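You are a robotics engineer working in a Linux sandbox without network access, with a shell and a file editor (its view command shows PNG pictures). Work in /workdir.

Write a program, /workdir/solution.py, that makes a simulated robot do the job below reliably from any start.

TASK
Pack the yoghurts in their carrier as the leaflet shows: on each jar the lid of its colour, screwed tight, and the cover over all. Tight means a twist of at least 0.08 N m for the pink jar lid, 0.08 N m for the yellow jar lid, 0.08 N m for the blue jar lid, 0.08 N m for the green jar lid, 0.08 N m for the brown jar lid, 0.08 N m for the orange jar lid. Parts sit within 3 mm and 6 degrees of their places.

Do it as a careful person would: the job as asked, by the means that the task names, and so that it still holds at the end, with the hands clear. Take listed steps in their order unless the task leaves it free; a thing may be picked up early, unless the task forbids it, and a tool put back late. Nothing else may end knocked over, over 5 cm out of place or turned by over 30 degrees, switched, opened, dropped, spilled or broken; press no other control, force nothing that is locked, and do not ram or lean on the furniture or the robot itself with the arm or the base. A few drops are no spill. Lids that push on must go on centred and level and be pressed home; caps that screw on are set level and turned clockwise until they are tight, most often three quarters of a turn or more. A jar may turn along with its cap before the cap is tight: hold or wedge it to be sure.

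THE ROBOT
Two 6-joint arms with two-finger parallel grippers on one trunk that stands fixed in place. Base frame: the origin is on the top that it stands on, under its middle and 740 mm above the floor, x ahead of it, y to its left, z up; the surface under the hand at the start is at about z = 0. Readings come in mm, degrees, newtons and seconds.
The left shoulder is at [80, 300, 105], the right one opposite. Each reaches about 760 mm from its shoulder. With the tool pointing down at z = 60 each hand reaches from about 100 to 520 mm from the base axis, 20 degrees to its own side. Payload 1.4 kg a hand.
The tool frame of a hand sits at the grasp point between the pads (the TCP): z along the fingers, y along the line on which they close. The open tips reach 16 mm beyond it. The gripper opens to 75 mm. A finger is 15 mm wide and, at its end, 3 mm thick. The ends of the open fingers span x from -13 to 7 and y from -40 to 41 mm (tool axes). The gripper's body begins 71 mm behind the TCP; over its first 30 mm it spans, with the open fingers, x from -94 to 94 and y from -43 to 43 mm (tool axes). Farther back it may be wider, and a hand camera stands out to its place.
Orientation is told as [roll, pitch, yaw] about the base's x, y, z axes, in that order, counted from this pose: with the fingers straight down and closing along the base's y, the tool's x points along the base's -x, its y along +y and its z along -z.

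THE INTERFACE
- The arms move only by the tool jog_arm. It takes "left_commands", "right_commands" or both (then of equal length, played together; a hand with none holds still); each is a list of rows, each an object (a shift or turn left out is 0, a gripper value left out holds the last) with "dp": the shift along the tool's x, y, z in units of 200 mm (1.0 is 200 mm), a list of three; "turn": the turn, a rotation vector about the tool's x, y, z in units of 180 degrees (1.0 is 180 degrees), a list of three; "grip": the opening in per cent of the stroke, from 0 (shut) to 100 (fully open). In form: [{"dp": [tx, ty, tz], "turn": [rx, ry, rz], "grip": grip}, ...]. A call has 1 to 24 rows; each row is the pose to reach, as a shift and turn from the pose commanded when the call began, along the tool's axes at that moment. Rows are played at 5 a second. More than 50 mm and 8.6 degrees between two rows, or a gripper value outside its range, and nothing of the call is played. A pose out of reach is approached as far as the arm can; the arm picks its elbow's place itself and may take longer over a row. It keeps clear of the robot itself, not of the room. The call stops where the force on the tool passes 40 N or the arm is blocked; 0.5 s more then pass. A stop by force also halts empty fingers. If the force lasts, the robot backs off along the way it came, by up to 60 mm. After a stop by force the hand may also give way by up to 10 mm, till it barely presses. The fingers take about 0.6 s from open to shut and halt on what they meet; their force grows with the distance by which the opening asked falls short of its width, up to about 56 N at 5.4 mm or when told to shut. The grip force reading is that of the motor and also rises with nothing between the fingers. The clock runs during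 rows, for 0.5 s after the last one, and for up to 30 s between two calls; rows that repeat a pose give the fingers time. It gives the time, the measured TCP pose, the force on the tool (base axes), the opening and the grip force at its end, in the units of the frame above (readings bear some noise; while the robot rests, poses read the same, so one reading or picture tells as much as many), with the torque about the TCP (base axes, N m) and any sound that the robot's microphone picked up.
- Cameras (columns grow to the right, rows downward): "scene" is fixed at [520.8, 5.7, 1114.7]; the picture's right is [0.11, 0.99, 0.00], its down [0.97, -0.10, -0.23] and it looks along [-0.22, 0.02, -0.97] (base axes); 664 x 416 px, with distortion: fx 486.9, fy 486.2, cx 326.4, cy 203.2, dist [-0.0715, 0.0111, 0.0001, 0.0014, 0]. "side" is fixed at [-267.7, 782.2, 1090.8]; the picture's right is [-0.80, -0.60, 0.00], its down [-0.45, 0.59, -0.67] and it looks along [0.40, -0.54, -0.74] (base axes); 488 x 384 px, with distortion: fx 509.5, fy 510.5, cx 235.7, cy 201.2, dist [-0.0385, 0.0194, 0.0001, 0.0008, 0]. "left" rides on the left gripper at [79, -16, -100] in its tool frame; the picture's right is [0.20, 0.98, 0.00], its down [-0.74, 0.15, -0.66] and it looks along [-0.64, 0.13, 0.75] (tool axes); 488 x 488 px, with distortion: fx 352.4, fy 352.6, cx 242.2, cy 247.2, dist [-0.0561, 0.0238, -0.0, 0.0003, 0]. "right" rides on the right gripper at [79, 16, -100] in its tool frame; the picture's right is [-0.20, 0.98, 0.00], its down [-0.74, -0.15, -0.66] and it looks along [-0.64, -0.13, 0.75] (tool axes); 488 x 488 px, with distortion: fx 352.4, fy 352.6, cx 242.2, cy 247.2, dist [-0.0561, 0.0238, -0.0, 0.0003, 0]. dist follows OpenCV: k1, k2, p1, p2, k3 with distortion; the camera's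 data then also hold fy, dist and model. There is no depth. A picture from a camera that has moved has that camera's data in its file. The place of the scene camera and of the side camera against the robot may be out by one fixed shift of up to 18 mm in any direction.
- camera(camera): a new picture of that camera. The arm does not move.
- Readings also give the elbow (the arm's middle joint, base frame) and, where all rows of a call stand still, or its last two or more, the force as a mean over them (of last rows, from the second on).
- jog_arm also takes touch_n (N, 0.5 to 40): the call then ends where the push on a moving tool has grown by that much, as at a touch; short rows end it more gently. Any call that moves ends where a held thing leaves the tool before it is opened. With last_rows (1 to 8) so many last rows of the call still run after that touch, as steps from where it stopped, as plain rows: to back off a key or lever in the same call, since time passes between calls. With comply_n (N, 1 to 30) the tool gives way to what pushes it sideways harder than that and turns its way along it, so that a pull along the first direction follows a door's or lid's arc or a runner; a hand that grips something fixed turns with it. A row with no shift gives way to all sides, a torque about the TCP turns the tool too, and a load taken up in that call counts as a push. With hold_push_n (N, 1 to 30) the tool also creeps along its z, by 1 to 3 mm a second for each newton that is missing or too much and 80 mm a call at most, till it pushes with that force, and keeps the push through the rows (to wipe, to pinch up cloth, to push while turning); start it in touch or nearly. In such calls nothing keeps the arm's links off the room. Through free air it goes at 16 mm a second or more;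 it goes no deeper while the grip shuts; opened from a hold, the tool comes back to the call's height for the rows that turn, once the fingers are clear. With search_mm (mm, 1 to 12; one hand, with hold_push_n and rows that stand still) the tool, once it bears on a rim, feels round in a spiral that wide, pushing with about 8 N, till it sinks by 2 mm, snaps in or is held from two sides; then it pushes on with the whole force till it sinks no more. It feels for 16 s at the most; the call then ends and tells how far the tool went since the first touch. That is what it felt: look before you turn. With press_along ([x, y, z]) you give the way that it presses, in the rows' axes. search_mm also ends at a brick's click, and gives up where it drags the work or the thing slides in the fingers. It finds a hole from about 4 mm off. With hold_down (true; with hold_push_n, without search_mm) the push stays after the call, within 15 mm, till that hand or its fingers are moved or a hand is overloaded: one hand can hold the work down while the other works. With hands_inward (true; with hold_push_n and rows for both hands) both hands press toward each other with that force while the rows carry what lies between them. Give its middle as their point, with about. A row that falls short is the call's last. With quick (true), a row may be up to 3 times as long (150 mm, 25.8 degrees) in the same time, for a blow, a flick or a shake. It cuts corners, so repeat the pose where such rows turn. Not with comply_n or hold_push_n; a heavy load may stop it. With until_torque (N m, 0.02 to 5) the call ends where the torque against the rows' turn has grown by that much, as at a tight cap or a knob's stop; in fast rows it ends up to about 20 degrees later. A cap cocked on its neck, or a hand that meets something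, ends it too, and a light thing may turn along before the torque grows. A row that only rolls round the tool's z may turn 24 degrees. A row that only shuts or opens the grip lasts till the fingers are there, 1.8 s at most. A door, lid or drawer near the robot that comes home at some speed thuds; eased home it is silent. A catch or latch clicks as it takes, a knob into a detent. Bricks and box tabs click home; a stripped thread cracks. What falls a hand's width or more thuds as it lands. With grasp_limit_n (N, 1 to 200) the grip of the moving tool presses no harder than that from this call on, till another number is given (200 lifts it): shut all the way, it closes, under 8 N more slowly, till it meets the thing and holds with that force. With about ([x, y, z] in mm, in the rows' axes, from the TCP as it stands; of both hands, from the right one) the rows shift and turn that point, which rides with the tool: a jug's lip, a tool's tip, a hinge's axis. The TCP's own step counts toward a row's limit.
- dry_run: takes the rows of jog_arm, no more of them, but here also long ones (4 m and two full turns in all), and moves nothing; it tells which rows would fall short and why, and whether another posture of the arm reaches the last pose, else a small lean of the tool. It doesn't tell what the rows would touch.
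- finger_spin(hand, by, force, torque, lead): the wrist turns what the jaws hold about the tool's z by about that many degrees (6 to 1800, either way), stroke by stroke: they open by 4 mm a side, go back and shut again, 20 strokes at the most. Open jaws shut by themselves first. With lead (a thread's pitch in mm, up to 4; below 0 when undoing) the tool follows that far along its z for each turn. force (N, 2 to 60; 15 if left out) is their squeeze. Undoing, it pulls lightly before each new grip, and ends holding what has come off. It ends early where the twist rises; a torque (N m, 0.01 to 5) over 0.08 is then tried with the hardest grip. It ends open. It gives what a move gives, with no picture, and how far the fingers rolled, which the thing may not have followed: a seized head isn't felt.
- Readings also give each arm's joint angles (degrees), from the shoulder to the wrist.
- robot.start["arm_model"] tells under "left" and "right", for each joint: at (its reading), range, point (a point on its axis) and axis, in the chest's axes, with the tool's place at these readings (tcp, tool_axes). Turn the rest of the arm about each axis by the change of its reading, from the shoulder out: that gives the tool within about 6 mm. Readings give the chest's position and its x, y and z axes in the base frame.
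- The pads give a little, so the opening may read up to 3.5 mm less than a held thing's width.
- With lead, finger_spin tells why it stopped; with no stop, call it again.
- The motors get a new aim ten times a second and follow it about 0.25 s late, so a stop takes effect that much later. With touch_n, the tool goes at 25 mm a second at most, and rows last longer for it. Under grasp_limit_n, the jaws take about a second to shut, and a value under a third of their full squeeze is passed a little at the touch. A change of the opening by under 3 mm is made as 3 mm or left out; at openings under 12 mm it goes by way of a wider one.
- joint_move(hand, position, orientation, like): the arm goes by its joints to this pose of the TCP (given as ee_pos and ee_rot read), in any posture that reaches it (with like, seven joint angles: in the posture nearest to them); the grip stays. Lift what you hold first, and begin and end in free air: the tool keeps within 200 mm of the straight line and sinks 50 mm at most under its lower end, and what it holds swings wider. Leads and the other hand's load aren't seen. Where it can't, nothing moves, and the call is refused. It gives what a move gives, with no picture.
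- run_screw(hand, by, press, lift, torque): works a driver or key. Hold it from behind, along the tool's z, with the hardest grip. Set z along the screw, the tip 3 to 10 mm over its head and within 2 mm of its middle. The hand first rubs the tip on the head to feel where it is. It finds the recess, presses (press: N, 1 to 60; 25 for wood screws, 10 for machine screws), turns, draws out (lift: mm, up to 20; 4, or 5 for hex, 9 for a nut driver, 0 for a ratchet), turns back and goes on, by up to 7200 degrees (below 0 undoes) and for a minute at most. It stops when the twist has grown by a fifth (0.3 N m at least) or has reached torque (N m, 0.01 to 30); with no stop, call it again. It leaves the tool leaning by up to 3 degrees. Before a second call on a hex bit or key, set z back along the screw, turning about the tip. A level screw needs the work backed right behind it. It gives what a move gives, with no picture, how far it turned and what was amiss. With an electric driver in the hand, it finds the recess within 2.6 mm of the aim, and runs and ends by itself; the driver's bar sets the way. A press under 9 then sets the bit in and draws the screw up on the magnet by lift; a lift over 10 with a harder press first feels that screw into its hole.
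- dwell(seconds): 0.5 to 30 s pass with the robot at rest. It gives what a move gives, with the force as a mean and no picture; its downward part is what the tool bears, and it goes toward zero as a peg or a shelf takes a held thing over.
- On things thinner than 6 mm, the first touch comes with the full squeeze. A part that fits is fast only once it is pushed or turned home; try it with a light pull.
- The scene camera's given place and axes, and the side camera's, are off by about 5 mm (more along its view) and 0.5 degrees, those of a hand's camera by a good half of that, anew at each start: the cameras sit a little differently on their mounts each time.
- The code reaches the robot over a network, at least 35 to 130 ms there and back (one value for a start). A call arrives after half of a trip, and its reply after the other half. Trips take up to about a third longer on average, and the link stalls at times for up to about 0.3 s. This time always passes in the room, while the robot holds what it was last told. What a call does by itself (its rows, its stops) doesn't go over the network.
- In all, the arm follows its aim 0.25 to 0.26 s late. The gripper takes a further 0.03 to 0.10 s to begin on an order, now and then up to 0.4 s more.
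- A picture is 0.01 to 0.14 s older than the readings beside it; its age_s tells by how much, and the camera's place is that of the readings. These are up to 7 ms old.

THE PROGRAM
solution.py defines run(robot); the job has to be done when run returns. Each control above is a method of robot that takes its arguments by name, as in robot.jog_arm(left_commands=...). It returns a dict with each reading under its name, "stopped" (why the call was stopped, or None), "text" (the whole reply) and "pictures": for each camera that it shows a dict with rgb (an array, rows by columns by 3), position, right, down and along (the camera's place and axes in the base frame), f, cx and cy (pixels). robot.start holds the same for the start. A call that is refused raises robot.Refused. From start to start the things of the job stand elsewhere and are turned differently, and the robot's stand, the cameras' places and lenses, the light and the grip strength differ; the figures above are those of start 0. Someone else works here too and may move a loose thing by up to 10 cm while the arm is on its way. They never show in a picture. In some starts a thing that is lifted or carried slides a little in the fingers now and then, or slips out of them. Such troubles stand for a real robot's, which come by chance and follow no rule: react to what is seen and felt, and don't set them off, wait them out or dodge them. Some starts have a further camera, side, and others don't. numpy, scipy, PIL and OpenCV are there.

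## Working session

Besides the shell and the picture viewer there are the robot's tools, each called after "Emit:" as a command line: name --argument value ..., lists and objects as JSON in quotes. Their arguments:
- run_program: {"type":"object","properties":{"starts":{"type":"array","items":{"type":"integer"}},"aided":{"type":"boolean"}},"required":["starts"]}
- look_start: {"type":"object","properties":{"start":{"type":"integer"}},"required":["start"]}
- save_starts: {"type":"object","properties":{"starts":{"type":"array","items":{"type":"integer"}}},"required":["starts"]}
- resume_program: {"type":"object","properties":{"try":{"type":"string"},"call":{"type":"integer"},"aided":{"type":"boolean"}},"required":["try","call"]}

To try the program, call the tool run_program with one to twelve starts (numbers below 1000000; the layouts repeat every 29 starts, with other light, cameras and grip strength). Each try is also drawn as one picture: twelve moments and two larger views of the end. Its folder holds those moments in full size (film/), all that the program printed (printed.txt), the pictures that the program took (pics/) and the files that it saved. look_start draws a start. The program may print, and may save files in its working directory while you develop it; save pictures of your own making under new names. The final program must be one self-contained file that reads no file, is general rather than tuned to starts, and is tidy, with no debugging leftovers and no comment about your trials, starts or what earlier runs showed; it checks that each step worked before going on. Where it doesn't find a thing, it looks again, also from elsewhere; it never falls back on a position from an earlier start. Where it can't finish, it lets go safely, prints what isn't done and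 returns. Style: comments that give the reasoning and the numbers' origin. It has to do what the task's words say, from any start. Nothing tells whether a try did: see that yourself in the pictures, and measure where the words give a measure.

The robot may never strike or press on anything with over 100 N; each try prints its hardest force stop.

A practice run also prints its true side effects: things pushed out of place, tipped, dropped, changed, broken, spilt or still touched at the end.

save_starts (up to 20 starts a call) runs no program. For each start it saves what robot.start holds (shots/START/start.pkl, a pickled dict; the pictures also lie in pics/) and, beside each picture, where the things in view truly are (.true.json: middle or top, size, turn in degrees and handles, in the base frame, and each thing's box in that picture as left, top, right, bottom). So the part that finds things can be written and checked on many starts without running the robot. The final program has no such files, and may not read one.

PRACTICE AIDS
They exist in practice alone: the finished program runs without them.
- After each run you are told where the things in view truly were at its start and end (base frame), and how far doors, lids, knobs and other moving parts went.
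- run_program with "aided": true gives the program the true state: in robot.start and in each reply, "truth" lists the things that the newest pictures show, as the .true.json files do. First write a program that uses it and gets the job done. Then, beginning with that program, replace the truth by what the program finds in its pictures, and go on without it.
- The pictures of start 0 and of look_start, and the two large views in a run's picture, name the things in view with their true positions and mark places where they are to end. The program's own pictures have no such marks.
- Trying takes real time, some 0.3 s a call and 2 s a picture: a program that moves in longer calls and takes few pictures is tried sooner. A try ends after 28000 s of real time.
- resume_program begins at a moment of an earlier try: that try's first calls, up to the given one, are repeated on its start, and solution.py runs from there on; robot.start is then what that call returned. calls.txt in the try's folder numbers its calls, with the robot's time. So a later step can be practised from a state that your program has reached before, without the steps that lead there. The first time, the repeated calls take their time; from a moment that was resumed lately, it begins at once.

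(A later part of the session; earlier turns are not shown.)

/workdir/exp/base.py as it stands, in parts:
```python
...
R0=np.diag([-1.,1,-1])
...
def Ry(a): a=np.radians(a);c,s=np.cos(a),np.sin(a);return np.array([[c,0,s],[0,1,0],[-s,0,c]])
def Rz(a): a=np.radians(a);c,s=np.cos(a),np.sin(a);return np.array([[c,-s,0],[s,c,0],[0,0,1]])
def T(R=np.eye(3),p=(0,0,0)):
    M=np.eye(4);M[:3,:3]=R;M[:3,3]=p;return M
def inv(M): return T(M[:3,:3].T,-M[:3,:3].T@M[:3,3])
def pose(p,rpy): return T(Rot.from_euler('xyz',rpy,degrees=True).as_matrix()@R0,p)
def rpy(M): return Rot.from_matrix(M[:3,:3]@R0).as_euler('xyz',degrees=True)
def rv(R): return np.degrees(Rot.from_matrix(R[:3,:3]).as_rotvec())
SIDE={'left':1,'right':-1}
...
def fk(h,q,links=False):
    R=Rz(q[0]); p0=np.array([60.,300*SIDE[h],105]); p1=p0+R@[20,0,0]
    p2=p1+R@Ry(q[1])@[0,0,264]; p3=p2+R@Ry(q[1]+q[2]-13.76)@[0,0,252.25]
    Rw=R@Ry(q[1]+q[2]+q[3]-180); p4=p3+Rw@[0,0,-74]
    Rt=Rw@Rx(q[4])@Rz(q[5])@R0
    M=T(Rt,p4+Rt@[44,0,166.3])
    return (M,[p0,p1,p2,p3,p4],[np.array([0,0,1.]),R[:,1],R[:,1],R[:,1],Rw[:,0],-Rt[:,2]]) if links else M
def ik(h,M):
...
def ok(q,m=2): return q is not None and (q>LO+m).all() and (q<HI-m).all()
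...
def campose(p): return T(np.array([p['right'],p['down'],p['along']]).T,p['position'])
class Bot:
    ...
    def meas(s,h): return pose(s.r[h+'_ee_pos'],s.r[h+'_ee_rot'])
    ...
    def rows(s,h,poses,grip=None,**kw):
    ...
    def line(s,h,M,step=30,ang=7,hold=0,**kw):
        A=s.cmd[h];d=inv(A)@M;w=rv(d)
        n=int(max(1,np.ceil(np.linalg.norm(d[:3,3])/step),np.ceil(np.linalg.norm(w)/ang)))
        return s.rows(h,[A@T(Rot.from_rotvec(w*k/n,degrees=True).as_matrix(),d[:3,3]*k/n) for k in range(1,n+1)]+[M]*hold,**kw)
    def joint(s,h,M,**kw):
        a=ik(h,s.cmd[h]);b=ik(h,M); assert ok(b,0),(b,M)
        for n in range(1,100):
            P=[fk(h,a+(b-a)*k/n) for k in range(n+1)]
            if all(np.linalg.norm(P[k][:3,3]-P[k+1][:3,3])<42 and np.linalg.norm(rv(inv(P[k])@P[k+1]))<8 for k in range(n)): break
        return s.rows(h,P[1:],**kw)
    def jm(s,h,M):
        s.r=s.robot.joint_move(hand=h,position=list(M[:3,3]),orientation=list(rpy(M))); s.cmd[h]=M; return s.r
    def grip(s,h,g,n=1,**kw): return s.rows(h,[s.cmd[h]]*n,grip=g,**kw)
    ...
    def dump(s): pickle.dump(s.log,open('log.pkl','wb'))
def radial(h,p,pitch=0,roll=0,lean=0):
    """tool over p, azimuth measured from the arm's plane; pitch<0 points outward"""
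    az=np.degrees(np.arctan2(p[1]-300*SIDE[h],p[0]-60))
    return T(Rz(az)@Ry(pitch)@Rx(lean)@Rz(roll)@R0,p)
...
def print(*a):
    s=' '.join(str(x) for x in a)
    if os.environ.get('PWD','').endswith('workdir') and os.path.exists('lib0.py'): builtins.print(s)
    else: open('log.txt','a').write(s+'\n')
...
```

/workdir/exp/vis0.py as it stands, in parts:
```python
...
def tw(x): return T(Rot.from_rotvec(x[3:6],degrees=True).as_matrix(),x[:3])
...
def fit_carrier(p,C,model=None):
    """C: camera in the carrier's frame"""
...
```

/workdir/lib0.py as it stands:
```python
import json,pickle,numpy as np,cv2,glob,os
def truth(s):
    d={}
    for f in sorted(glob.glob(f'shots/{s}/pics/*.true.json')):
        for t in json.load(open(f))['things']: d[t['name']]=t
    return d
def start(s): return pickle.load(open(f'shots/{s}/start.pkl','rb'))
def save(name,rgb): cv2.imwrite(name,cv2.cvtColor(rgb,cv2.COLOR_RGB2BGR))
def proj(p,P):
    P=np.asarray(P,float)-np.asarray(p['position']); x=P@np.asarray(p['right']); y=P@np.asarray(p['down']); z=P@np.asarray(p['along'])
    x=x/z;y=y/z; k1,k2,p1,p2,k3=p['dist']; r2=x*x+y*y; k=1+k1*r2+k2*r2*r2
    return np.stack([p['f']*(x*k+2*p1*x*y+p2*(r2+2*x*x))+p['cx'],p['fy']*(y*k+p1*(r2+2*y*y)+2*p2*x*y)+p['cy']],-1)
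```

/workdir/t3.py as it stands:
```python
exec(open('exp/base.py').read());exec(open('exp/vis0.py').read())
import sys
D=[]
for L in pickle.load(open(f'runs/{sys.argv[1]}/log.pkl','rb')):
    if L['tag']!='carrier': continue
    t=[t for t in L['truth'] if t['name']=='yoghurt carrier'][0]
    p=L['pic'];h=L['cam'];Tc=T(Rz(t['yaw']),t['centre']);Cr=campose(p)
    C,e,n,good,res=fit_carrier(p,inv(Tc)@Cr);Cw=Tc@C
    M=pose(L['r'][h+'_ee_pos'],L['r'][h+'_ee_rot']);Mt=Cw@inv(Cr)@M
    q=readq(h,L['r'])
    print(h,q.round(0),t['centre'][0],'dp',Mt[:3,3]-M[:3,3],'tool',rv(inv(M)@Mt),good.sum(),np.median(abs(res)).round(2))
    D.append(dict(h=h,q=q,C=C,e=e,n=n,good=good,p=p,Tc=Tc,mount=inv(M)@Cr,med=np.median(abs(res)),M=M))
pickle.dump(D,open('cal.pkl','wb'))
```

View /workdir/v/a.png

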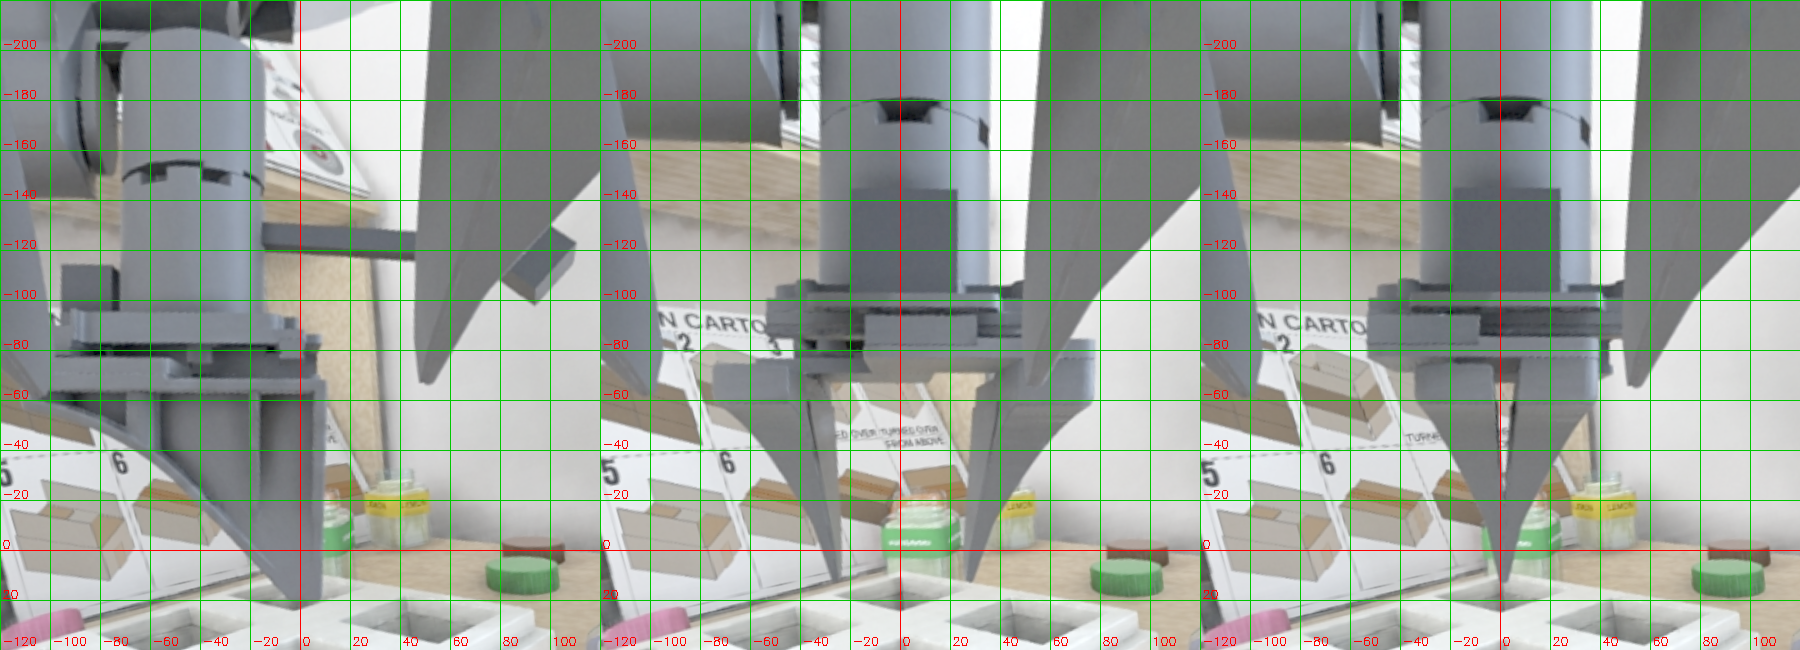

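```bash
cd /workdir; sed -i "s/D.append(dict(h=h,/D.append(dict(lag=ik(h,L['cmd'][h])-ik(h,M),h=h,/; s/q=readq(h,L\['r'\])/q=ik(h,M)/" t3.py; python3 t3.py 005_start16 >/dev/null; cat > t4.py <<'E'
exec(open('exp/base.py').read());exec(open('exp/vis0.py').read())
D=pickle.load(open('cal.pkl','rb'))
for h in SIDE:
    prev=None
    for x in D:
        if x['h']==h: x['dir']=np.sign(x['q']-prev) if prev is not None else np.sign(x['lag']); prev=x['q']
    d=[x for x in D if x['h']==h and x['med']<.25 and x['good'].sum()>105 and x['Tc'][0,3]!=364]
    for name,sig in (('base',[1,1,0,0]),('dir',[1,1,1,0]),('lag',[1,1,0,1])):
        S=np.r_[[2.*sig[0]]*6,[3*sig[1]]*3,[.4*sig[1]]*3,[.3*sig[2]]*6,[1*sig[3]]*6,[9,9,1,9,9,1.]]+1e-6
        def err(z):
            x_=z*S;o=[]
            for x in d:
                k=24 if x['Tc'][0,3]<400 else 27
                q=x['q']+x_[:6]+x_[12:18]*x['dir']+x_[18:24]*x['lag']
                Cw=fk(h,q)@tw(x_[6:12])@x['mount']; Tc=T(p=[x_[k],x_[k+1],0])@x['Tc']@T(Rz(x_[k+2]))
                A=Cw@inv(x['mount']);B=Tc@x['C']@inv(x['mount'])
                o.append(np.r_[B[:3,3]-A[:3,3],rv(B@inv(A))])
            return np.array(o)
        r=least_squares(lambda z:np.r_[(err(z)/[.3,.3,.3,.1,.1,.1]).ravel(),z],np.zeros(30))
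        e=err(r.x);x_=r.x*S;print(h,name,'rms',np.sqrt((e**2).mean(0)),'dir',x_[12:18],'lag',x_[18:24])
    print(np.array([x['lag']*x['dir'] for x in d]))
E
python3 t4.py
```

```text
left base rms [0.53 0.67 0.48 0.09 0.12 0.17] dir [-0.  0.  0.  0.  0. -0.] lag [ 0.  0. -0.  0. -0. -0.]
left dir rms [0.38 0.27 0.52 0.07 0.12 0.06] dir [-0.14  0.01  0.03 -0.01 -0.04 -0.06] lag [ 0.  0. -0. -0.  0.  0.]
left lag rms [0.56 0.53 0.49 0.08 0.13 0.12] dir [-0. -0.  0. -0.  0. -0.] lag [-0.41 -0.04 -0.14 -0.14  0.   -0.29]
[[ 0.4   0.35  0.27  0.37  0.12  0.24]
 [ 0.14  0.71  0.47 -0.18  0.33  0.18]
 [-0.05  0.24 -0.17 -0.12  0.09  0.31]
 [ 0.02  0.46  0.54  0.2   0.26  0.04]
 [-0.02  0.31  0.17  0.18  0.06  0.15]
 [ 0.32  0.42  0.23  0.11  0.38 -0.11]
 [-0.01 -0.07  0.12 -0.03  0.07 -0.1 ]
 [ 0.21  0.15 -0.15  0.04  0.29  0.11]
 [ 0.17  0.26  0.27  0.31  0.33 -0.07]
 [ 0.09  0.32  0.82 -0.25  0.21  0.06]
 [ 0.32  0.39  0.46 -0.09  0.6   0.22]
 [-0.01  0.3   0.33  0.14  0.68  0.13]
 [ 0.22  0.16  0.28  0.2   0.11  0.22]]
right base rms [0.41 0.34 0.54 0.09 0.1  0.09] dir [-0. -0. -0. -0.  0. -0.] lag [-0.  0. -0.  0. -0.  0.]
right dir rms [0.33 0.41 0.47 0.09 0.09 0.06] dir [-0.06 -0.02 -0.05 -0.03 -0.03 -0.05] lag [ 0. -0. -0.  0. -0.  0.]
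right lag rms [0.26 0.38 0.4  0.09 0.1  0.07] dir [-0.  0. -0.  0. -0. -0.] lag [-0.36 -0.09 -0.17 -0.09 -0.19 -0.2 ]
[[ 0.09  0.65  0.47  0.37  0.2   0.37]
 [ 0.24  0.39  0.54  0.16  0.34  0.32]
 [ 0.28  0.61  0.98  0.67  0.24  0.04]
 [ 0.17  0.4   0.29  0.17  0.19  0.06]
 [ 0.06  0.19  0.09  0.16  0.41  0.44]
 [ 0.08  0.43  0.65  0.3   0.24  0.45]
 [ 0.21  0.4   0.3   0.23  0.51  0.51]
 [ 0.32  0.16  0.67  0.19  0.25  0.45]
 [ 0.35  0.24  0.02  0.05  0.29  0.52]
 [ 0.17  0.02 -0.07  0.48  0.36  0.25]]
```

```bash
cd /workdir; cat > exp/cal0.py <<'E'
SIG=np.r_[[2.]*6,[3.]*3,[.4]*3]
class CBot(Bot):
    def __init__(s,robot):
        super().__init__(robot); s.th={h:np.zeros(12) for h in SIDE}; s.truth={t['name']:t for t in robot.start.get('truth',[])}
    def pic(s,c,tag=''):
        p=super().pic(c,tag); s.log[-1]['th']={h:s.th[h].copy() for h in SIDE}
        for t in s.log[-1]['truth'] or []: s.truth[t['name']]=t
        return p
    def tp(s,name): t=s.truth[name]; return T(Rz(t['yaw']),t['centre'])
    def tool(s,h): return fk(h,ik(h,s.meas(h))+s.th[h][:6])
    def cam(s,h,p): return s.tool(h)@tw(s.th[h][6:])@inv(s.meas(h))@campose(p)
    def tocmd(s,h,M): return fk(h,ik(h,M)-s.th[h][:6])
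    def go(s,h,M,**kw): return s.joint(h,s.tocmd(h,M),**kw)
    def gol(s,h,M,**kw): return s.line(h,s.tocmd(h,M),**kw)
    def err(s,h,M): A=s.tool(h); return np.r_[A[:3,3]-M[:3,3],rv(A@inv(M))]
    def servo(s,h,M,n=5,tol=.4,gain=1.,verbose=True):
        for k in range(n):
            e=s.err(h,M)
            if verbose: print('   servo',e,ik(h,s.cmd[h])-ik(h,s.meas(h)))
            if np.linalg.norm(e[:3])<tol and np.linalg.norm(e[3:])<.5: break
            s.line(h,fk(h,ik(h,s.cmd[h])+gain*(ik(h,M)-ik(h,s.tool(h)))))
    def rel(s,h,M,**kw): return s.line(h,fk(h,ik(h,s.cmd[h])+ik(h,M)-ik(h,s.tool(h))),**kw)
    def sn(s,h,tag=''):
        A=s.tool(h); r=s.r
        print(tag,'t%.1f'%r['time'],'true',A[:3,3],rpy(A),'lag',s.meas(h)[:3,3]-s.cmd[h][:3,3],'F',np.array(r[h+'_ft_force']),'Q',np.array(r[h+'_wrist_torque']),'w',r[h+'_gripper_width'],r[h+'_grasp_force'],r['stopped'] or '',{k:v for k,v in r.items() if not k.startswith(('left_','right_','chest','left joints','right joints')) and k not in('stopped','text','time','truth','pictures','arm_model')} or '')
    def calibrate(s,h):
        D=[]
        for k,(back,z,pi,ro,le) in enumerate([(60,190,-15,0,0),(20,150,-10,90,0),(50,170,-15,30,15),(50,170,-15,-30,-15),(20,150,-10,-90,0)]):
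            c=s.tp('yoghurt carrier')[:3,3]; M=radial(h,c*[1,1,0]+[0,0,z],pi,ro,le)
            d=M[:3,:3]@[-.38,.05*SIDE[h],.92]; cam=(M@[79,-16*SIDE[h],-100,1])[:3]; hit=cam+d*(48-cam[2])/d[2]; M[:2,3]+=c[:2]-hit[:2]
            if not ok(ik(h,M),4): print('skip view',k); continue
            s.go(h,M,); p=s.pic(h,'carrier'); Tc=s.tp('yoghurt carrier')
            C,e,n,good,res=fit_carrier(p,inv(Tc)@s.cam(h,p))
            if np.median(abs(res))>.3: print('bad view'); continue
            D.append((ik(h,s.meas(h)),Tc@C@inv(campose(p))@s.meas(h)))
            def f(z):
                x=z*SIG;o=[]
                for q,B in D:
                    A=fk(h,q+x[:6])@tw(x[6:]); o.append(np.r_[(B[:3,3]-A[:3,3])/.5,rv(B@inv(A))/.15])
                return np.r_[np.ravel(o),z]
            r=least_squares(f,np.zeros(12)); s.th[h]=r.x*SIG
        print(h,'cal',s.th[h].round(2).tolist(),np.sqrt(np.mean(r.fun[:-12]**2)))
    def homes(s):
        for h in SIDE: s.line(h,pose([397,296*SIDE[h],150],[0,-3,0])); s.jm(h,pose([380,296*SIDE[h],190],[0,-15,0]))
    def over(s,h,p,z=175):
        for pi in (-10,-15,-20,-25,-30,-35,-40):
            M=radial(h,np.array([p[0],p[1],z]),pi)
            if ok(ik(h,M),6): return s.go(h,M)
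def grasp(az,pitch,p): return T(Rz(az)@Ry(pitch)@R0,p)
E
cat > exp/e4.py <<'E'
def run(robot):
    b=CBot(robot); h='right'; b.homes(); b.calibrate(h)
    J=b.tp('green yoghurt jar'); yaw=b.truth['green yoghurt jar']['yaw']; az=(yaw-20+45)%90-45+20
    G=grasp(az,-15,J[:3,3]+[0,0,20]); print(az,ik(h,G))
    b.over(h,J[:3,3]); b.go(h,T(p=[0,0,60])@G); b.servo(h,T(p=[0,0,60])@G); b.pic(h,'pre')
    b.gol(h,T(p=[0,0,25])@G); b.servo(h,T(p=[0,0,25])@G,gain=.7);b.pic(h,'pre'); b.rel(h,G); b.servo(h,G); b.pic(h,'pre')
    b.grip(h,0,grasp_limit_n=20); b.sn(h,'shut'); b.pic(h,'shut'); H=inv(b.tool(h))@T(Rz(az),J[:3,3])
    b.gol(h,T(p=[0,0,60])@G); b.sn(h,'lift'); b.pic(h,'lift')
    Tc=b.tp('yoghurt carrier'); P=T(Rz(b.truth['yoghurt carrier']['yaw']+90),(Tc@[76,40,0,1])[:3]); P[2,3]=48+37.5
    at=lambda dz:T(p=[0,0,dz])@P@inv(H)
    b.go(h,at(25)); b.servo(h,at(25)); b.pic(h,'above'); b.rel(h,at(6)); b.servo(h,at(6)); b.pic(h,'above')
    b.rel(h,at(-45),step=3,touch_n=6); b.sn(h,'down'); print(b.r['text']); print('jar',(b.tool(h)@H)[:3,3],P[:3,3]); b.pic(h,'down'); print(b.truth['green yoghurt jar'],b.truth['yoghurt carrier'])
    for k in range(2): b.rows(h,[b.cmd[h]]*2); b.sn(h,'still')
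    for k in range(4): b.line(h,T(p=[0,0,-3])@b.cmd[h],hold=2); b.sn(h,'push')
    b.pic(h,'down'); print(b.truth['green yoghurt jar'],b.truth['yoghurt carrier'])
    b.line(h,T(p=[0,0,12])@b.cmd[h]); b.grip(h,85); b.sn(h,'open'); b.gol(h,T(p=[0,0,60])@b.tool(h)); b.pic(h,'after'); print(b.truth['green yoghurt jar'],b.truth['yoghurt carrier'])
    b.dump()
E
cat exp/base.py exp/vis0.py exp/cal0.py exp/e4.py > solution.py
```

```text
(no output)
```

Emit:
run_program --starts '[1]' --aided true

```text
start 1: the program ran to its end; ended at 55 s after 65 calls; force stops 0; side effects: none; picture: runs/009_start1/film.png
truly, at the start (base frame, mm): yoghurt carrier middle [362.0, 26.0, 30.0], turned -90.0 degrees; pink yoghurt jar middle [234.0, 358.0, 50.0], turned 22.0 degrees; yellow yoghurt jar middle [454.0, -226.0, 50.0], turned -179.0 degrees; blue yoghurt jar middle [254.0, 263.0, 50.0], turned 124.0 degrees; green yoghurt jar middle [348.0, -172.0, 50.0], turned 8.0 degrees; brown yoghurt jar middle [158.0, 214.0, 38.0], turned 173.0 degrees; orange yoghurt jar middle [377.0, -411.0, 41.0], turned 151.0 degrees; carrier cover middle [442.0, 298.0, 56.0], turned -90.0 degrees; pink jar lid middle [555.0, 75.0, 16.0], turned 68.0 degrees; yellow jar lid middle [211.0, -310.0, 20.0], turned 30.0 degrees; blue jar lid middle [220.0, -54.0, 20.0], turned 109.0 degrees; green jar lid middle [556.0, -159.0, 16.0], turned -72.0 degrees; brown jar lid middle [549.0, -271.0, 18.0], turned 56.0 degrees; orange jar lid middle [187.0, -137.0, 15.0], turned -154.0 degrees; jar board middle [372.0, 26.0, 6.0], turned -90.0 degrees; yoghurt leaflet middle [715.0, 245.0, 133.0], turned -90.0 degrees
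truly, at the end (base frame, mm): yoghurt carrier middle [362.0, 26.0, 30.0], turned -90.0 degrees; pink yoghurt jar middle [234.0, 358.0, 50.0], turned 22.0 degrees; yellow yoghurt jar middle [454.0, -226.0, 50.0], turned -179.0 degrees; blue yoghurt jar middle [254.0, 263.0, 50.0], turned 124.0 degrees; green yoghurt jar middle [402.0, -50.0, 56.0], turned 1.0 degrees; brown yoghurt jar middle [158.0, 214.0, 38.0], turned 173.0 degrees; orange yoghurt jar middle [377.0, -411.0, 41.0], turned 151.0 degrees; carrier cover middle [442.0, 298.0, 56.0], turned -90.0 degrees; pink jar lid middle [555.0, 75.0, 16.0], turned 68.0 degrees; yellow jar lid middle [211.0, -310.0, 20.0], turned 30.0 degrees; blue jar lid middle [220.0, -54.0, 20.0], turned 108.0 degrees; green jar lid middle [556.0, -159.0, 16.0], turned -72.0 degrees; brown jar lid middle [549.0, -271.0, 18.0], turned 56.0 degrees; orange jar lid middle [187.0, -137.0, 15.0], turned -154.0 degrees; jar board middle [372.0, 26.0, 6.0], turned -90.0 degrees; carton leaflet middle [701.0, -192.0, 133.0], turned -90.0 degrees
```

```bash
cd /workdir; cat runs/009_start1/log.txt | grep -v '^left_\|^right_\|^chest' | cut -c1-330
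```

```text
right cal [-0.08, 0.2, -0.16, 0.73, 0.07, 1.45, -0.08, -1.34, 0.97, -0.0, -0.25, -0.04] 0.8944953525951695
8.0 [ 23.99   6.46 109.58  49.52  -4.09 -15.47]
   servo [ 0.49  0.03 -0.34 -0.12  0.54  0.57] [ 0.09 -0.6   0.62 -0.52 -0.27 -0.62]
   servo [-0.02  0.13 -0.48  0.26 -0.32 -0.24] [ 0.13 -0.24  0.08  0.03 -0.32 -0.39]
   servo [-1.12 -0.58 -0.26 -0.06 -0.05 -0.12] [ 0.1   0.06 -0.3   0.13 -0.21 -0.26]
   servo [-0.51  0.02  0.34 -0.05 -0.15 -0.12] [-0.    0.27 -0.46  0.19 -0.05 -0.07]
   servo [ 0.08 -0.57  0.33  0.05 -0.14 -0.2 ] [ 0.09  0.44 -0.58  0.29 -0.    0.03]
   servo [-0.63  0.41  2.22  0.07 -0.34  0.  ] [-0.16  0.45 -0.01 -0.11  0.11  0.13]
   servo [-0.84 -0.38  0.43  0.13 -0.03 -0.07] [-0.05  0.6  -0.23 -0.06 -0.02  0.13]
   servo [-0.64 -0.29 -0.96  0.01  0.16 -0.1 ] [-0.03  0.52 -0.37  0.   -0.05  0.19]
   servo [-0.55 -0.58 -2.15 -0.01  0.35 -0.1 ] [ 0.09  0.32 -0.56  0.1  -0.17  0.17]
   servo [-0.14 -0.09 -1.16 -0.08  0.15  0.18] [ 0.05  0.24 -0.58  0.15 -0.16  0.  ]
   servo [ 1.24  0.11  2.8   0.17 -0.33 -0.07] [-0.02  0.31  0.18 -0.22 -0.13 -0.09]
   servo [-0.55  0.   -0.69  0.06 -0.24  0.  ] [-0.09  0.6  -0.33  0.23 -0.07 -0.04]
   servo [-0.66 -0.1  -2.15 -0.21  0.43  0.05] [-0.13  0.21 -0.35  0.17 -0.06 -0.05]
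   servo [ 0.24  0.1  -0.66 -0.19  0.23  0.05] [-0.17 -0.14 -0.1  -0.03  0.01 -0.08]
   servo [0.74 0.21 0.22 0.03 0.06 0.  ] [-0.13 -0.33  0.17 -0.15 -0.04 -0.11]
shut t35.4 true [ 347.84 -172.29   70.72] [  0.03 -15.15   7.8 ] lag [-0.44  0.39 -0.24] F [-0.9  0.4  0.2] Q [ 0.02 -0.01  0.02] w 49.9 16.7  
lift t36.4 true [ 345.67 -174.17  122.21] [ -0.33 -13.84   7.98] lag [-2.31 -2.18 -7.86] F [-2.3  0.3 -4.2] Q [-0.02 -0.04  0.01] w 49.9 17.0  
   servo [-1.69 -1.81 -5.2  -0.52  0.71  0.12] [ 0.06 -0.12 -0.97  0.23 -0.04 -0.18]
   servo [-0.09  0.29 -0.64 -0.14  0.4  -0.08] [ 0.07 -0.62 -0.3  -0.35 -0.14 -0.09]
   servo [-0.58  1.18 -1.84 -0.25  0.1  -0.  ] [-0.16 -0.89 -0.29 -0.35  0.05  0.12]
   servo [ 0.41 -0.41 -1.64 -0.25  0.1  -0.1 ] [-0.14 -1.11 -0.3  -0.35  0.2   0.17]
   servo [-0.19 -0.11 -0.45  0.04  0.19 -0.12] [-0.08 -1.19 -0.27 -0.45  0.07  0.27]
   servo [ 0.21 -0.31  3.74  0.13 -0.11  0.  ] [ 0.11 -0.56 -0.04 -0.58 -0.06 -0.08]
   servo [-0.79  0.58 -1.64  0.04  0.09  0.18] [ 0.02 -0.49 -0.51 -0.21 -0.16 -0.15]
   servo [-0.49 -0.01 -1.64  0.04  0.09  0.08] [ 0.02 -0.39 -1.03  0.18 -0.26 -0.2 ]
   servo [ 0.21  0.09  0.05  0.04 -0.01  0.08] [ 0.04 -0.42 -0.99  0.2  -0.31 -0.29]
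down t45.8 true [399.71 -49.49 108.6 ] [ -0.22 -14.75   0.06] lag [0. 0. 0.] F [-3.5 -4.  -3.9] Q [ 0.03 -0.03  0.03] w 49.9 16.9 stopped in row 3 (right hand): the force on the tool changed by as much as was asked; the commanded pose now lies on the row's line, as far along as the tool got {'stopped in row 3 (right hand)': "the
time: 45.8
right joints allow a turn about the tool's z of: [80.0, -160.0]
stopped in row 3 (right hand): the force on the tool changed by as much as was asked; the commanded pose now lies on the row's line, as far along as the tool got
jar [399.77 -49.31  87.88] [402.  -50.   85.5]
{'name': 'green yoghurt jar', 'centre': [400.0, -50.0, 87.0], 'size': [50.0, 50.0, 75.0], 'yaw': 0.0, 'tilt': 1, 'foot_top_z': [49.0, 125.0]} {'name': 'yoghurt carrier', 'centre': [362.0, 26.0, 30.0], 'size': [236.0, 164.0, 36.0], 'yaw': -90.0, 'tilt': 0, 'foot_top_z': [12.0, 48.0]}
still t46.8 true [399.91 -49.99 108.6 ] [ -0.22 -14.75   0.06] lag [ 0.2 -0.5  0. ] F [-0.9 -0.2 -1.7] Q [ 0.01 -0.03  0.  ] w 49.9 16.7  
still t47.8 true [399.91 -49.99 108.6 ] [ -0.22 -14.75   0.06] lag [ 0.2 -0.5  0. ] F [-0.2 -0.5 -1.8] Q [ 0.03 -0.04 -0.01] w 49.9 17.0  
push t48.9 true [399.61 -49.99 106.61] [ -0.32 -14.55   0.05] lag [-0.1 -0.5  1. ] F [-0.1  0.7 -2.1] Q [-0.03 -0.01 -0.01] w 49.9 16.9  
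push t50.1 true [400.51 -49.19 103.  ] [ -0.12 -14.75   0.06] lag [0.8 0.3 0.4] F [ 1.4  1.1 -1.8] Q [0.   0.   0.02] w 49.9 17.3  
push t51.2 true [401.1  -49.69  99.6 ] [ -0.22 -14.75   0.06] lag [ 1.4 -0.2  0. ] F [ 1.7  0.5 -0.6] Q [0.02 0.02 0.03] w 49.9 16.6  
push t52.4 true [400.9 -49.5  96. ] [ -0.22 -14.75   0.06] lag [ 1.2  0.  -0.6] F [ 0.4  0.6 -1.6] Q [-0.01  0.01  0.06] w 49.9 16.6  
{'name': 'green yoghurt jar', 'centre': [401.0, -50.0, 74.0], 'size': [50.0, 50.0, 75.0], 'yaw': 0.0, 'tilt': 1, 'foot_top_z': [36.0, 112.0]} {'name': 'yoghurt carrier', 'centre': [362.0, 26.0, 30.0], 'size': [236.0, 164.0, 36.0], 'yaw': -90.0, 'tilt': 0, 'foot_top_z': [12.0, 48.0]}
open t53.9 true [400.81 -49.39 111.29] [ -0.13 -14.95   0.06] lag [1.1 0.1 2.7] F [-0.1 -0.9  0. ] Q [ 0.03 -0.04  0.03] w 63.9 0.1  
{'name': 'green yoghurt jar', 'centre': [402.0, -50.0, 56.0], 'size': [50.0, 50.0, 75.0], 'yaw': 1.0, 'tilt': 0, 'foot_top_z': [18.0, 93.0]} {'name': 'yoghurt carrier', 'centre': [362.0, 26.0, 30.0], 'size': [236.0, 164.0, 36.0], 'yaw': -90.0, 'tilt': 0, 'foot_top_z': [12.0, 48.0]}
```

```bash
cd /workdir; tail -2 runs/009_start1/calls.txt; cat > exp/e5.py <<'E'
def run(robot):
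    b=CBot(robot) if 'right_ee_pos' in robot.start else None
    h='right'; b.th[h]=np.array([-0.08, 0.2, -0.16, 0.73, 0.07, 1.45, -0.08, -1.34, 0.97, -0.0, -0.25, -0.04])
    b.jm(h,radial(h,np.array([300,-100,160.]),-20)); b.pic('scene')
    rng=np.random.default_rng(0); M0=b.cmd[h]
    def lag(tag): print(tag,b.meas(h)[:3,3]-b.cmd[h][:3,3],ik(h,b.cmd[h])-ik(h,b.meas(h)))
    for k in range(3):
        b.line(h,T(p=rng.uniform(-25,25,3))@M0); lag('move')
        for n in (1,5): b.rows(h,[b.cmd[h]]*n); lag('  still')
        q=ik(h,b.cmd[h]); amp=np.array([.7,1.2,1.2,1.2,1.2,1.2])
        b.rows(h,[fk(h,q+amp*a) for a in (1,1,-.8,-.8,.6,.6,-.45,-.45,.3,.3,-.2,-.2,0)]); lag('  dither')
    for k in range(8): b.line(h,T(p=[0,0,-2])@b.cmd[h]); lag('step')
    for k in range(5): b.line(h,T(p=[.7,0,0])@b.cmd[h]); lag('xstep')
    Ld=b.tp('blue jar lid')[:3,3]
    def lidgrasp(az,pitch,c): return grasp(az,pitch,c+[0,0,-3])@T(p=[-1,0,-14])
    az0=np.degrees(np.arctan2(Ld[1]+300,Ld[0]-60)); G=lidgrasp(az0,-20,Ld)
    b.go(h,T(p=[0,0,70])@G); b.pic(h,'lid'); b.rel(h,T(p=[0,0,25])@G); b.pic(h,'lid'); b.rel(h,G); b.servo(h,G,3,1); b.pic(h,'lid')
    b.grip(h,0,grasp_limit_n=15); b.sn(h,'shut'); b.pic(h,'lidshut'); H=inv(b.tool(h))@T(Rz(az0),Ld); print('H',H[:3,3])
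    b.gol(h,T(p=[0,0,110])@G); b.pic(h,'lidheld')
    c=np.array([402,-50,0.]); azr=np.degrees(np.arctan2(c[1]+300,c[0]-60))
    at=lambda az,z:T(Rz(az),c+[0,0,z])@inv(H)
    a0=azr+45
    b.go(h,at(a0,135)); b.pic(h,'lidabove'); b.rel(h,at(a0,115)); b.pic(h,'lidabove'); b.rel(h,at(a0,106)); b.servo(h,at(a0,106),3,1);b.pic(h,'lidabove')
    for k in range(7):
        b.line(h,T(p=[0,0,-3])@b.cmd[h],hold=1); b.sn(h,'down'); print('      lid',(b.tool(h)@H)[:3,3])
    b.pic(h,'lidon'); print(b.truth['blue jar lid'])
    pickle.dump((H,b.cmd),open('H.pkl','wb'))
    for stroke in range(6):
        for part in range(2):
            A=b.cmd[h]; b.rows(h,[T(p=c)@T(Rz(-7.5*k))@T(p=-c)@A for k in range(1,7)],until_torque=.15); b.sn(h,'turn'); print('      lid',(b.tool(h)@H)[:3,3])
            if b.r['stopped']: break
        stop=b.r['stopped']; b.pic(h,'turned'); print(b.truth['blue jar lid'],b.truth['green yoghurt jar']['yaw'],b.truth['yoghurt carrier']['centre'])
        if stop: break
        z=(b.tool(h)@H)[2,3]; azn=a0-90
        b.gol(h,at(azn,z+1)); b.grip(h,80); b.rows(h,[b.tocmd(h,at(azn+7.5*k,z+1)) for k in range(1,13)]); b.servo(h,at(a0,z),2,1,verbose=False); b.grip(h,0); b.sn(h,'regrip')
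        b.line(h,T(p=[0,0,-4])@b.cmd[h])
    b.grip(h,80); b.gol(h,T(p=[0,0,60])@b.tool(h)); b.pic(h,'done'); print(b.truth['blue jar lid'])
    b.dump()
E
cat exp/base.py exp/vis0.py exp/cal0.py exp/e5.py > solution.py
```

```text
64 55.0 s jog_arm
65 55.1 s camera
```

Emit:
resume_program --try "009_start1" --call 64 --aided true

```text
start 1: the program ran to its end; ended at 170 s after 107 calls; force stops 0; side effects: none; picture: runs/010_start1/film.png
truly, at the start (base frame, mm): yoghurt carrier middle [362.0, 26.0, 30.0], turned -90.0 degrees; pink yoghurt jar middle [234.0, 358.0, 50.0], turned 22.0 degrees; yellow yoghurt jar middle [454.0, -226.0, 50.0], turned -179.0 degrees; blue yoghurt jar middle [254.0, 263.0, 50.0], turned 124.0 degrees; green yoghurt jar middle [348.0, -172.0, 50.0], turned 8.0 degrees; brown yoghurt jar middle [158.0, 214.0, 38.0], turned 173.0 degrees; orange yoghurt jar middle [377.0, -411.0, 41.0], turned 151.0 degrees; carrier cover middle [442.0, 298.0, 56.0], turned -90.0 degrees; pink jar lid middle [555.0, 75.0, 16.0], turned 68.0 degrees; yellow jar lid middle [211.0, -310.0, 20.0], turned 30.0 degrees; blue jar lid middle [220.0, -54.0, 20.0], turned 109.0 degrees; green jar lid middle [556.0, -159.0, 16.0], turned -72.0 degrees; brown jar lid middle [549.0, -271.0, 18.0], turned 56.0 degrees; orange jar lid middle [187.0, -137.0, 15.0], turned -154.0 degrees; jar board middle [372.0, 26.0, 6.0], turned -90.0 degrees; yoghurt leaflet middle [715.0, 245.0, 133.0], turned -90.0 degrees
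truly, at the end (base frame, mm): yoghurt carrier middle [362.0, 26.0, 30.0], turned -90.0 degrees; pink yoghurt jar middle [234.0, 358.0, 50.0], turned 22.0 degrees; yellow yoghurt jar middle [454.0, -226.0, 50.0], turned -179.0 degrees; blue yoghurt jar middle [254.0, 263.0, 50.0], turned 124.0 degrees; green yoghurt jar middle [401.0, -50.0, 56.0], turned -1.0 degrees; brown yoghurt jar middle [158.0, 214.0, 38.0], turned 173.0 degrees; orange yoghurt jar middle [377.0, -411.0, 41.0], turned 151.0 degrees; carrier cover middle [442.0, 298.0, 56.0], turned -90.0 degrees; pink jar lid middle [555.0, 75.0, 16.0], turned 68.0 degrees; yellow jar lid middle [211.0, -310.0, 20.0], turned 30.0 degrees; blue jar lid middle [401.0, -50.0, 88.0], turned 35.0 degrees; green jar lid middle [556.0, -159.0, 16.0], turned -72.0 degrees; brown jar lid middle [549.0, -271.0, 18.0], turned 56.0 degrees; orange jar lid middle [187.0, -137.0, 15.0], turned -154.0 degrees; jar board middle [372.0, 26.0, 6.0], turned -90.0 degrees; carton leaflet middle [701.0, -192.0, 133.0], turned -90.0 degrees
```

```bash
cd /workdir; d=$(ls -d runs/010*); echo $d; cat $d/log.txt | cut -c1-300
```

```text
runs/010_start1
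move [-0.15  0.71 -0.05] [-0.2  -0.25  0.26 -0.21  0.25  0.38]
  still [-0.15  0.61 -0.05] [-0.19 -0.23  0.25 -0.21  0.28  0.46]
  still [-0.15  0.51 -0.15] [-0.17 -0.22  0.21 -0.19  0.27  0.45]
  dither [ 0.05  0.51 -0.55] [-0.08 -0.16  0.05  0.01  0.03  0.07]
move [-0.03 -0.26 -1.44] [ 0.1  -0.17 -0.12 -0.01 -0.09  0.11]
  still [-0.13 -0.26 -1.24] [ 0.08 -0.06 -0.19  0.07 -0.11  0.03]
  still [-0.13 -0.16 -1.24] [ 0.07 -0.08 -0.18  0.06 -0.1   0.04]
  dither [0.07 0.34 0.26] [-0.04 -0.08  0.14 -0.06  0.01  0.04]
move [-1.73  0.03  2.12] [-0.33  0.49 -0.08 -0.12  0.36  0.41]
  still [-1.63 -0.07  2.12] [-0.31  0.49 -0.08 -0.12  0.38  0.48]
  still [-1.63 -0.07  2.02] [-0.31  0.49 -0.1  -0.1   0.38  0.48]
  dither [-0.23  0.03 -0.48] [-0.09  0.05 -0.16  0.11  0.13  0.09]
step [ 0.27 -0.37  1.42] [ 0.03 -0.03  0.36 -0.33  0.13  0.07]
step [ 0.37 -0.27  1.22] [ 0.03 -0.15  0.45 -0.41  0.13  0.08]
step [ 0.07 -0.77  0.52] [ 0.06 -0.1   0.26 -0.36  0.15  0.14]
step [ 0.27 -0.47 -0.18] [ 0.04 -0.16  0.16 -0.2   0.15  0.16]
step [ 0.27 -0.47 -0.48] [ 0.04 -0.25  0.2  -0.25  0.15  0.16]
step [-0.03 -0.67 -1.08] [ 0.03 -0.16 -0.03 -0.11  0.15  0.17]
step [ 0.17 -0.67 -0.98] [ 0.06 -0.29  0.14 -0.26  0.14  0.14]
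step [-0.23  0.73 -0.58] [-0.18 -0.34  0.27 -0.24  0.16  0.18]
xstep [-0.63  0.33 -0.78] [-0.18 -0.21  0.09 -0.18  0.19  0.27]
xstep [-0.53 -0.07 -0.78] [-0.12 -0.08 -0.06 -0.06  0.21  0.3 ]
xstep [-1.03 -0.07 -0.88] [-0.17  0.01 -0.18 -0.03  0.19  0.26]
xstep [-1.63 -0.27 -0.88] [-0.22  0.14 -0.31 -0.03  0.24  0.4 ]
xstep [-2.23 -0.57 -0.88] [-0.25  0.28 -0.46 -0.02  0.25  0.43]
   servo [-0.4  -0.5   0.49 -0.21  0.17 -0.08] [-0.17  0.03  0.47 -0.6   0.12  0.22]
shut t90.3 true [219.3  -57.42  31.07] [ -0.28 -20.23  57.07] lag [1.38 0.93 2.05] F [-0.2 -0.4  1.8] Q [-0.06 -0.01 -0.06] w 47.6 10.7  
H [ 0.78  1.33 11.51]
   servo [-0.65  0.05 -2.16  0.15  0.34  0.21] [-0.17 -0.49  0.17 -0.21  0.14  0.17]
   servo [-0.85  0.15 -2.06  0.15  0.34  0.21] [-0.12 -0.53 -0.21 -0.02 -0.23 -0.01]
   servo [ 0.05 -0.65  0.83  0.16 -0.14 -0.06] [-0.02 -0.25 -0.47  0.15 -0.3  -0.04]
down t98.2 true [403.72 -52.86 117.79] [ -0.7  -20.5   81.46] lag [-0.53  0.71 -0.23] F [0.5 1.4 0.6] Q [-0.01  0.01 -0.02] w 47.6 10.6  
      lid [403.04 -49.41 106.73]
down t99.1 true [403.62 -52.86 115.39] [ -0.7  -20.5   81.46] lag [-0.63  0.71  0.37] F [0.6 0.1 0.7] Q [0.03 0.03 0.  ] w 47.6 10.7  
      lid [402.94 -49.41 104.33]
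down t100.1 true [404.22 -52.86 113.19] [ -0.7  -20.5   81.46] lag [-0.03  0.71  1.17] F [0.5 0.6 0.3] Q [0.01 0.04 0.02] w 47.6 10.4  
      lid [403.54 -49.41 102.13]
down t101.0 true [403.92 -52.86 110.39] [ -0.7  -20.5   81.46] lag [-0.33  0.71  1.37] F [1.3 0.8 2.1] Q [-0.02  0.07 -0.01] w 47.6 10.4  
      lid [403.24 -49.41  99.33]
down t102.0 true [403.92 -52.96 110.28] [ -1.01 -20.79  81.56] lag [-0.33  0.61  4.27] F [1.3 0.6 2.6] Q [-0.07  0.06  0.03] w 47.6 10.7  
      lid [403.3  -49.46  99.23]
down t102.9 true [404.03 -52.26 109.47] [ -1.22 -21.09  81.56] lag [-0.23  1.31  6.47] F [0.6 0.9 3.7] Q [-0.02  0.06  0.  ] w 47.6 11.3  
      lid [403.46 -48.71  98.43]
down t103.9 true [402.83 -51.86 107.67] [ -0.92 -21.1   81.56] lag [-1.43  1.71  7.67] F [1.4 1.1 3.3] Q [-0.02  0.04  0.02] w 47.6 10.2  
      lid [402.2  -48.3   96.64]
{'name': 'blue jar lid', 'centre': [404.0, -48.0, 98.0], 'size': [48.0, 48.0, 16.0], 'yaw': 131.0, 'tilt': 6, 'foot_top_z': [87.0, 110.0]}
turn t105.8 true [398.36 -52.73 102.38] [ -0.58 -20.22  36.97] lag [-3.46  3.18  2.47] F [4.6 3.  3.2] Q [-0.04  0.08  0.08] w 47.6 9.8  
      lid [400.23 -49.8   91.3 ]
turn t107.5 true [398.24 -51.81 101.39] [ -0.5  -20.33  -8.02] lag [-0.19  4.03  1.37] F [-5.3 -2.9 -2. ] Q [ 0.04 -0.03  0.01] w 47.6 9.7  
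      lid [401.65 -51.05  90.32]
{'name': 'blue jar lid', 'centre': [403.0, -51.0, 92.0], 'size': [48.0, 48.0, 16.0], 'yaw': 41.0, 'tilt': 0, 'foot_top_z': [84.0, 100.0]} 0.0 [362.0, 26.0, 30.0]
regrip t115.2 true [402.5  -53.66 101.12] [  0.11 -20.12  81.46] lag [-1.34  0.24  0.09] F [-1.4  0.2  2.4] Q [-0.05 -0.05 -0.06] w 47.6 16.1  
turn t118.6 true [400.76 -52.11 100.75] [  0.12 -20.54  37.17] lag [-0.55  3.74  3.89] F [-3.5 -1.8 -0.7] Q [ 0.04 -0.09  0.08] w 47.6 15.3  
      lid [402.58 -49.03  89.7 ]
turn t120.5 true [399.54 -50.91 100.23] [  0.29 -20.75  -8.11] lag [1.44 4.54 3.29] F [ 0.3  0.9 -0.4] Q [ 0.04 -0.03  0.08] w 47.6 15.9  
      lid [403.05 -50.01  89.2 ]
{'name': 'blue jar lid', 'centre': [403.0, -52.0, 91.0], 'size': [48.0, 48.0, 16.0], 'yaw': -49.0, 'tilt': 1, 'foot_top_z': [83.0, 100.0]} 0.0 [362.0, 26.0, 30.0]
regrip t128.2 true [401.41 -53.06  99.92] [  0.21 -20.12  81.36] lag [-2.44  0.14 -0.78] F [-0.3 -0.7 -0.3] Q [ 0.04 -0.02  0.03] w 47.6 11.4  
turn t131.5 true [400.45 -52.81  99.56] [ -0.08 -20.33  36.97] lag [-1.35  2.55  3.02] F [2.5 1.6 3.2] Q [-0.08  0.    0.07] w 47.6 12.2  
      lid [402.28 -49.8   88.5 ]
turn t133.4 true [400.32 -52.4   99.05] [  0.2  -20.34  -8.52] lag [1.54 3.04 2.42] F [-5.6 -2.3  0.3] Q [ 0.05 -0.08 -0.01] w 47.6 11.9  
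      lid [403.76 -51.53  88.  ]
{'name': 'blue jar lid', 'centre': [403.0, -51.0, 90.0], 'size': [48.0, 48.0, 16.0], 'yaw': -139.0, 'tilt': 0, 'foot_top_z': [82.0, 99.0]} 0.0 [362.0, 26.0, 30.0]
regrip t141.6 true [402.51 -52.97  98.51] [ -0.19 -20.11  81.36] lag [-1.55  1.43 -0.97] F [0.5 0.5 0.1] Q [-0.01 -0.07  0.  ] w 47.6 13.9  
turn t144.9 true [401.65 -53.11  98.44] [  0.11 -20.74  36.67] lag [0.54 3.24 3.13] F [1.1 1.6 2.9] Q [-0.08  0.01  0.09] w 47.6 14.4  
      lid [403.53 -50.03  87.41]
turn t146.7 true [400.04 -51.9   98.33] [  0.19 -20.84  -8.31] lag [2.43 3.75 2.93] F [-1.6 -1.5  0.7] Q [ 0.07 -0.04  0.06] w 47.6 14.0  
      lid [403.56 -51.04  87.31]
{'name': 'blue jar lid', 'centre': [403.0, -52.0, 90.0], 'size': [48.0, 48.0, 16.0], 'yaw': 131.0, 'tilt': 1, 'foot_top_z': [81.0, 98.0]} 0.0 [362.0, 26.0, 30.0]
regrip t154.1 true [402.5  -53.16  97.72] [  0.11 -20.22  81.46] lag [-1.9   0.19 -0.02] F [-1.9 -1.6 -0.1] Q [ 0.01 -0.05 -0.03] w 47.6 12.8  
turn t157.3 true [401.65 -53.01  97.56] [  0.23 -20.34  36.97] lag [-0.44  2.85  3.98] F [ 0.3 -0.4  1.7] Q [-0.12 -0.02  0.08] w 47.6 13.0  
      lid [403.43 -49.94  86.5 ]
turn t159.2 true [400.14 -51.51  96.95] [  0.11 -20.43  -7.52] lag [1.49 4.5  3.28] F [-4.8 -4.5  0.5] Q [-0.01 -0.05  0.22] w 47.6 12.5  
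      lid [403.58 -50.6   85.89]
{'name': 'blue jar lid', 'centre': [402.0, -50.0, 88.0], 'size': [48.0, 48.0, 16.0], 'yaw': 42.0, 'tilt': 0, 'foot_top_z': [80.0, 97.0]} -4.0 [362.0, 26.0, 30.0]
regrip t166.2 true [401.6  -53.07  96.93] [  0.41 -20.03  81.26] lag [-2.99  0.41  0.72] F [1.6 0.5 2.4] Q [-0.07  0.    0.02] w 47.6 11.7  
turn t168.2 true [400.09 -50.99  96.95] [  0.17 -20.51  69.91] lag [0. 0. 0.] F [-1.2  0.   0.7] Q [-0.08  0.04 -0.01] w 47.8 12.2 stopped in row 3 (right hand): the torque grew by the amount asked; the commanded pose is now the measured one {'stopped in row 3 (right hand)': 'the torque grew by the 
      lid [399.94 -47.42  85.9 ]
{'name': 'blue jar lid', 'centre': [401.0, -50.0, 88.0], 'size': [48.0, 48.0, 16.0], 'yaw': 35.0, 'tilt': 0, 'foot_top_z': [80.0, 96.0]} -1.0 [362.0, 26.0, 30.0]
{'name': 'blue jar lid', 'centre': [401.0, -50.0, 88.0], 'size': [48.0, 48.0, 16.0], 'yaw': 35.0, 'tilt': 0, 'foot_top_z': [80.0, 96.0]}
```

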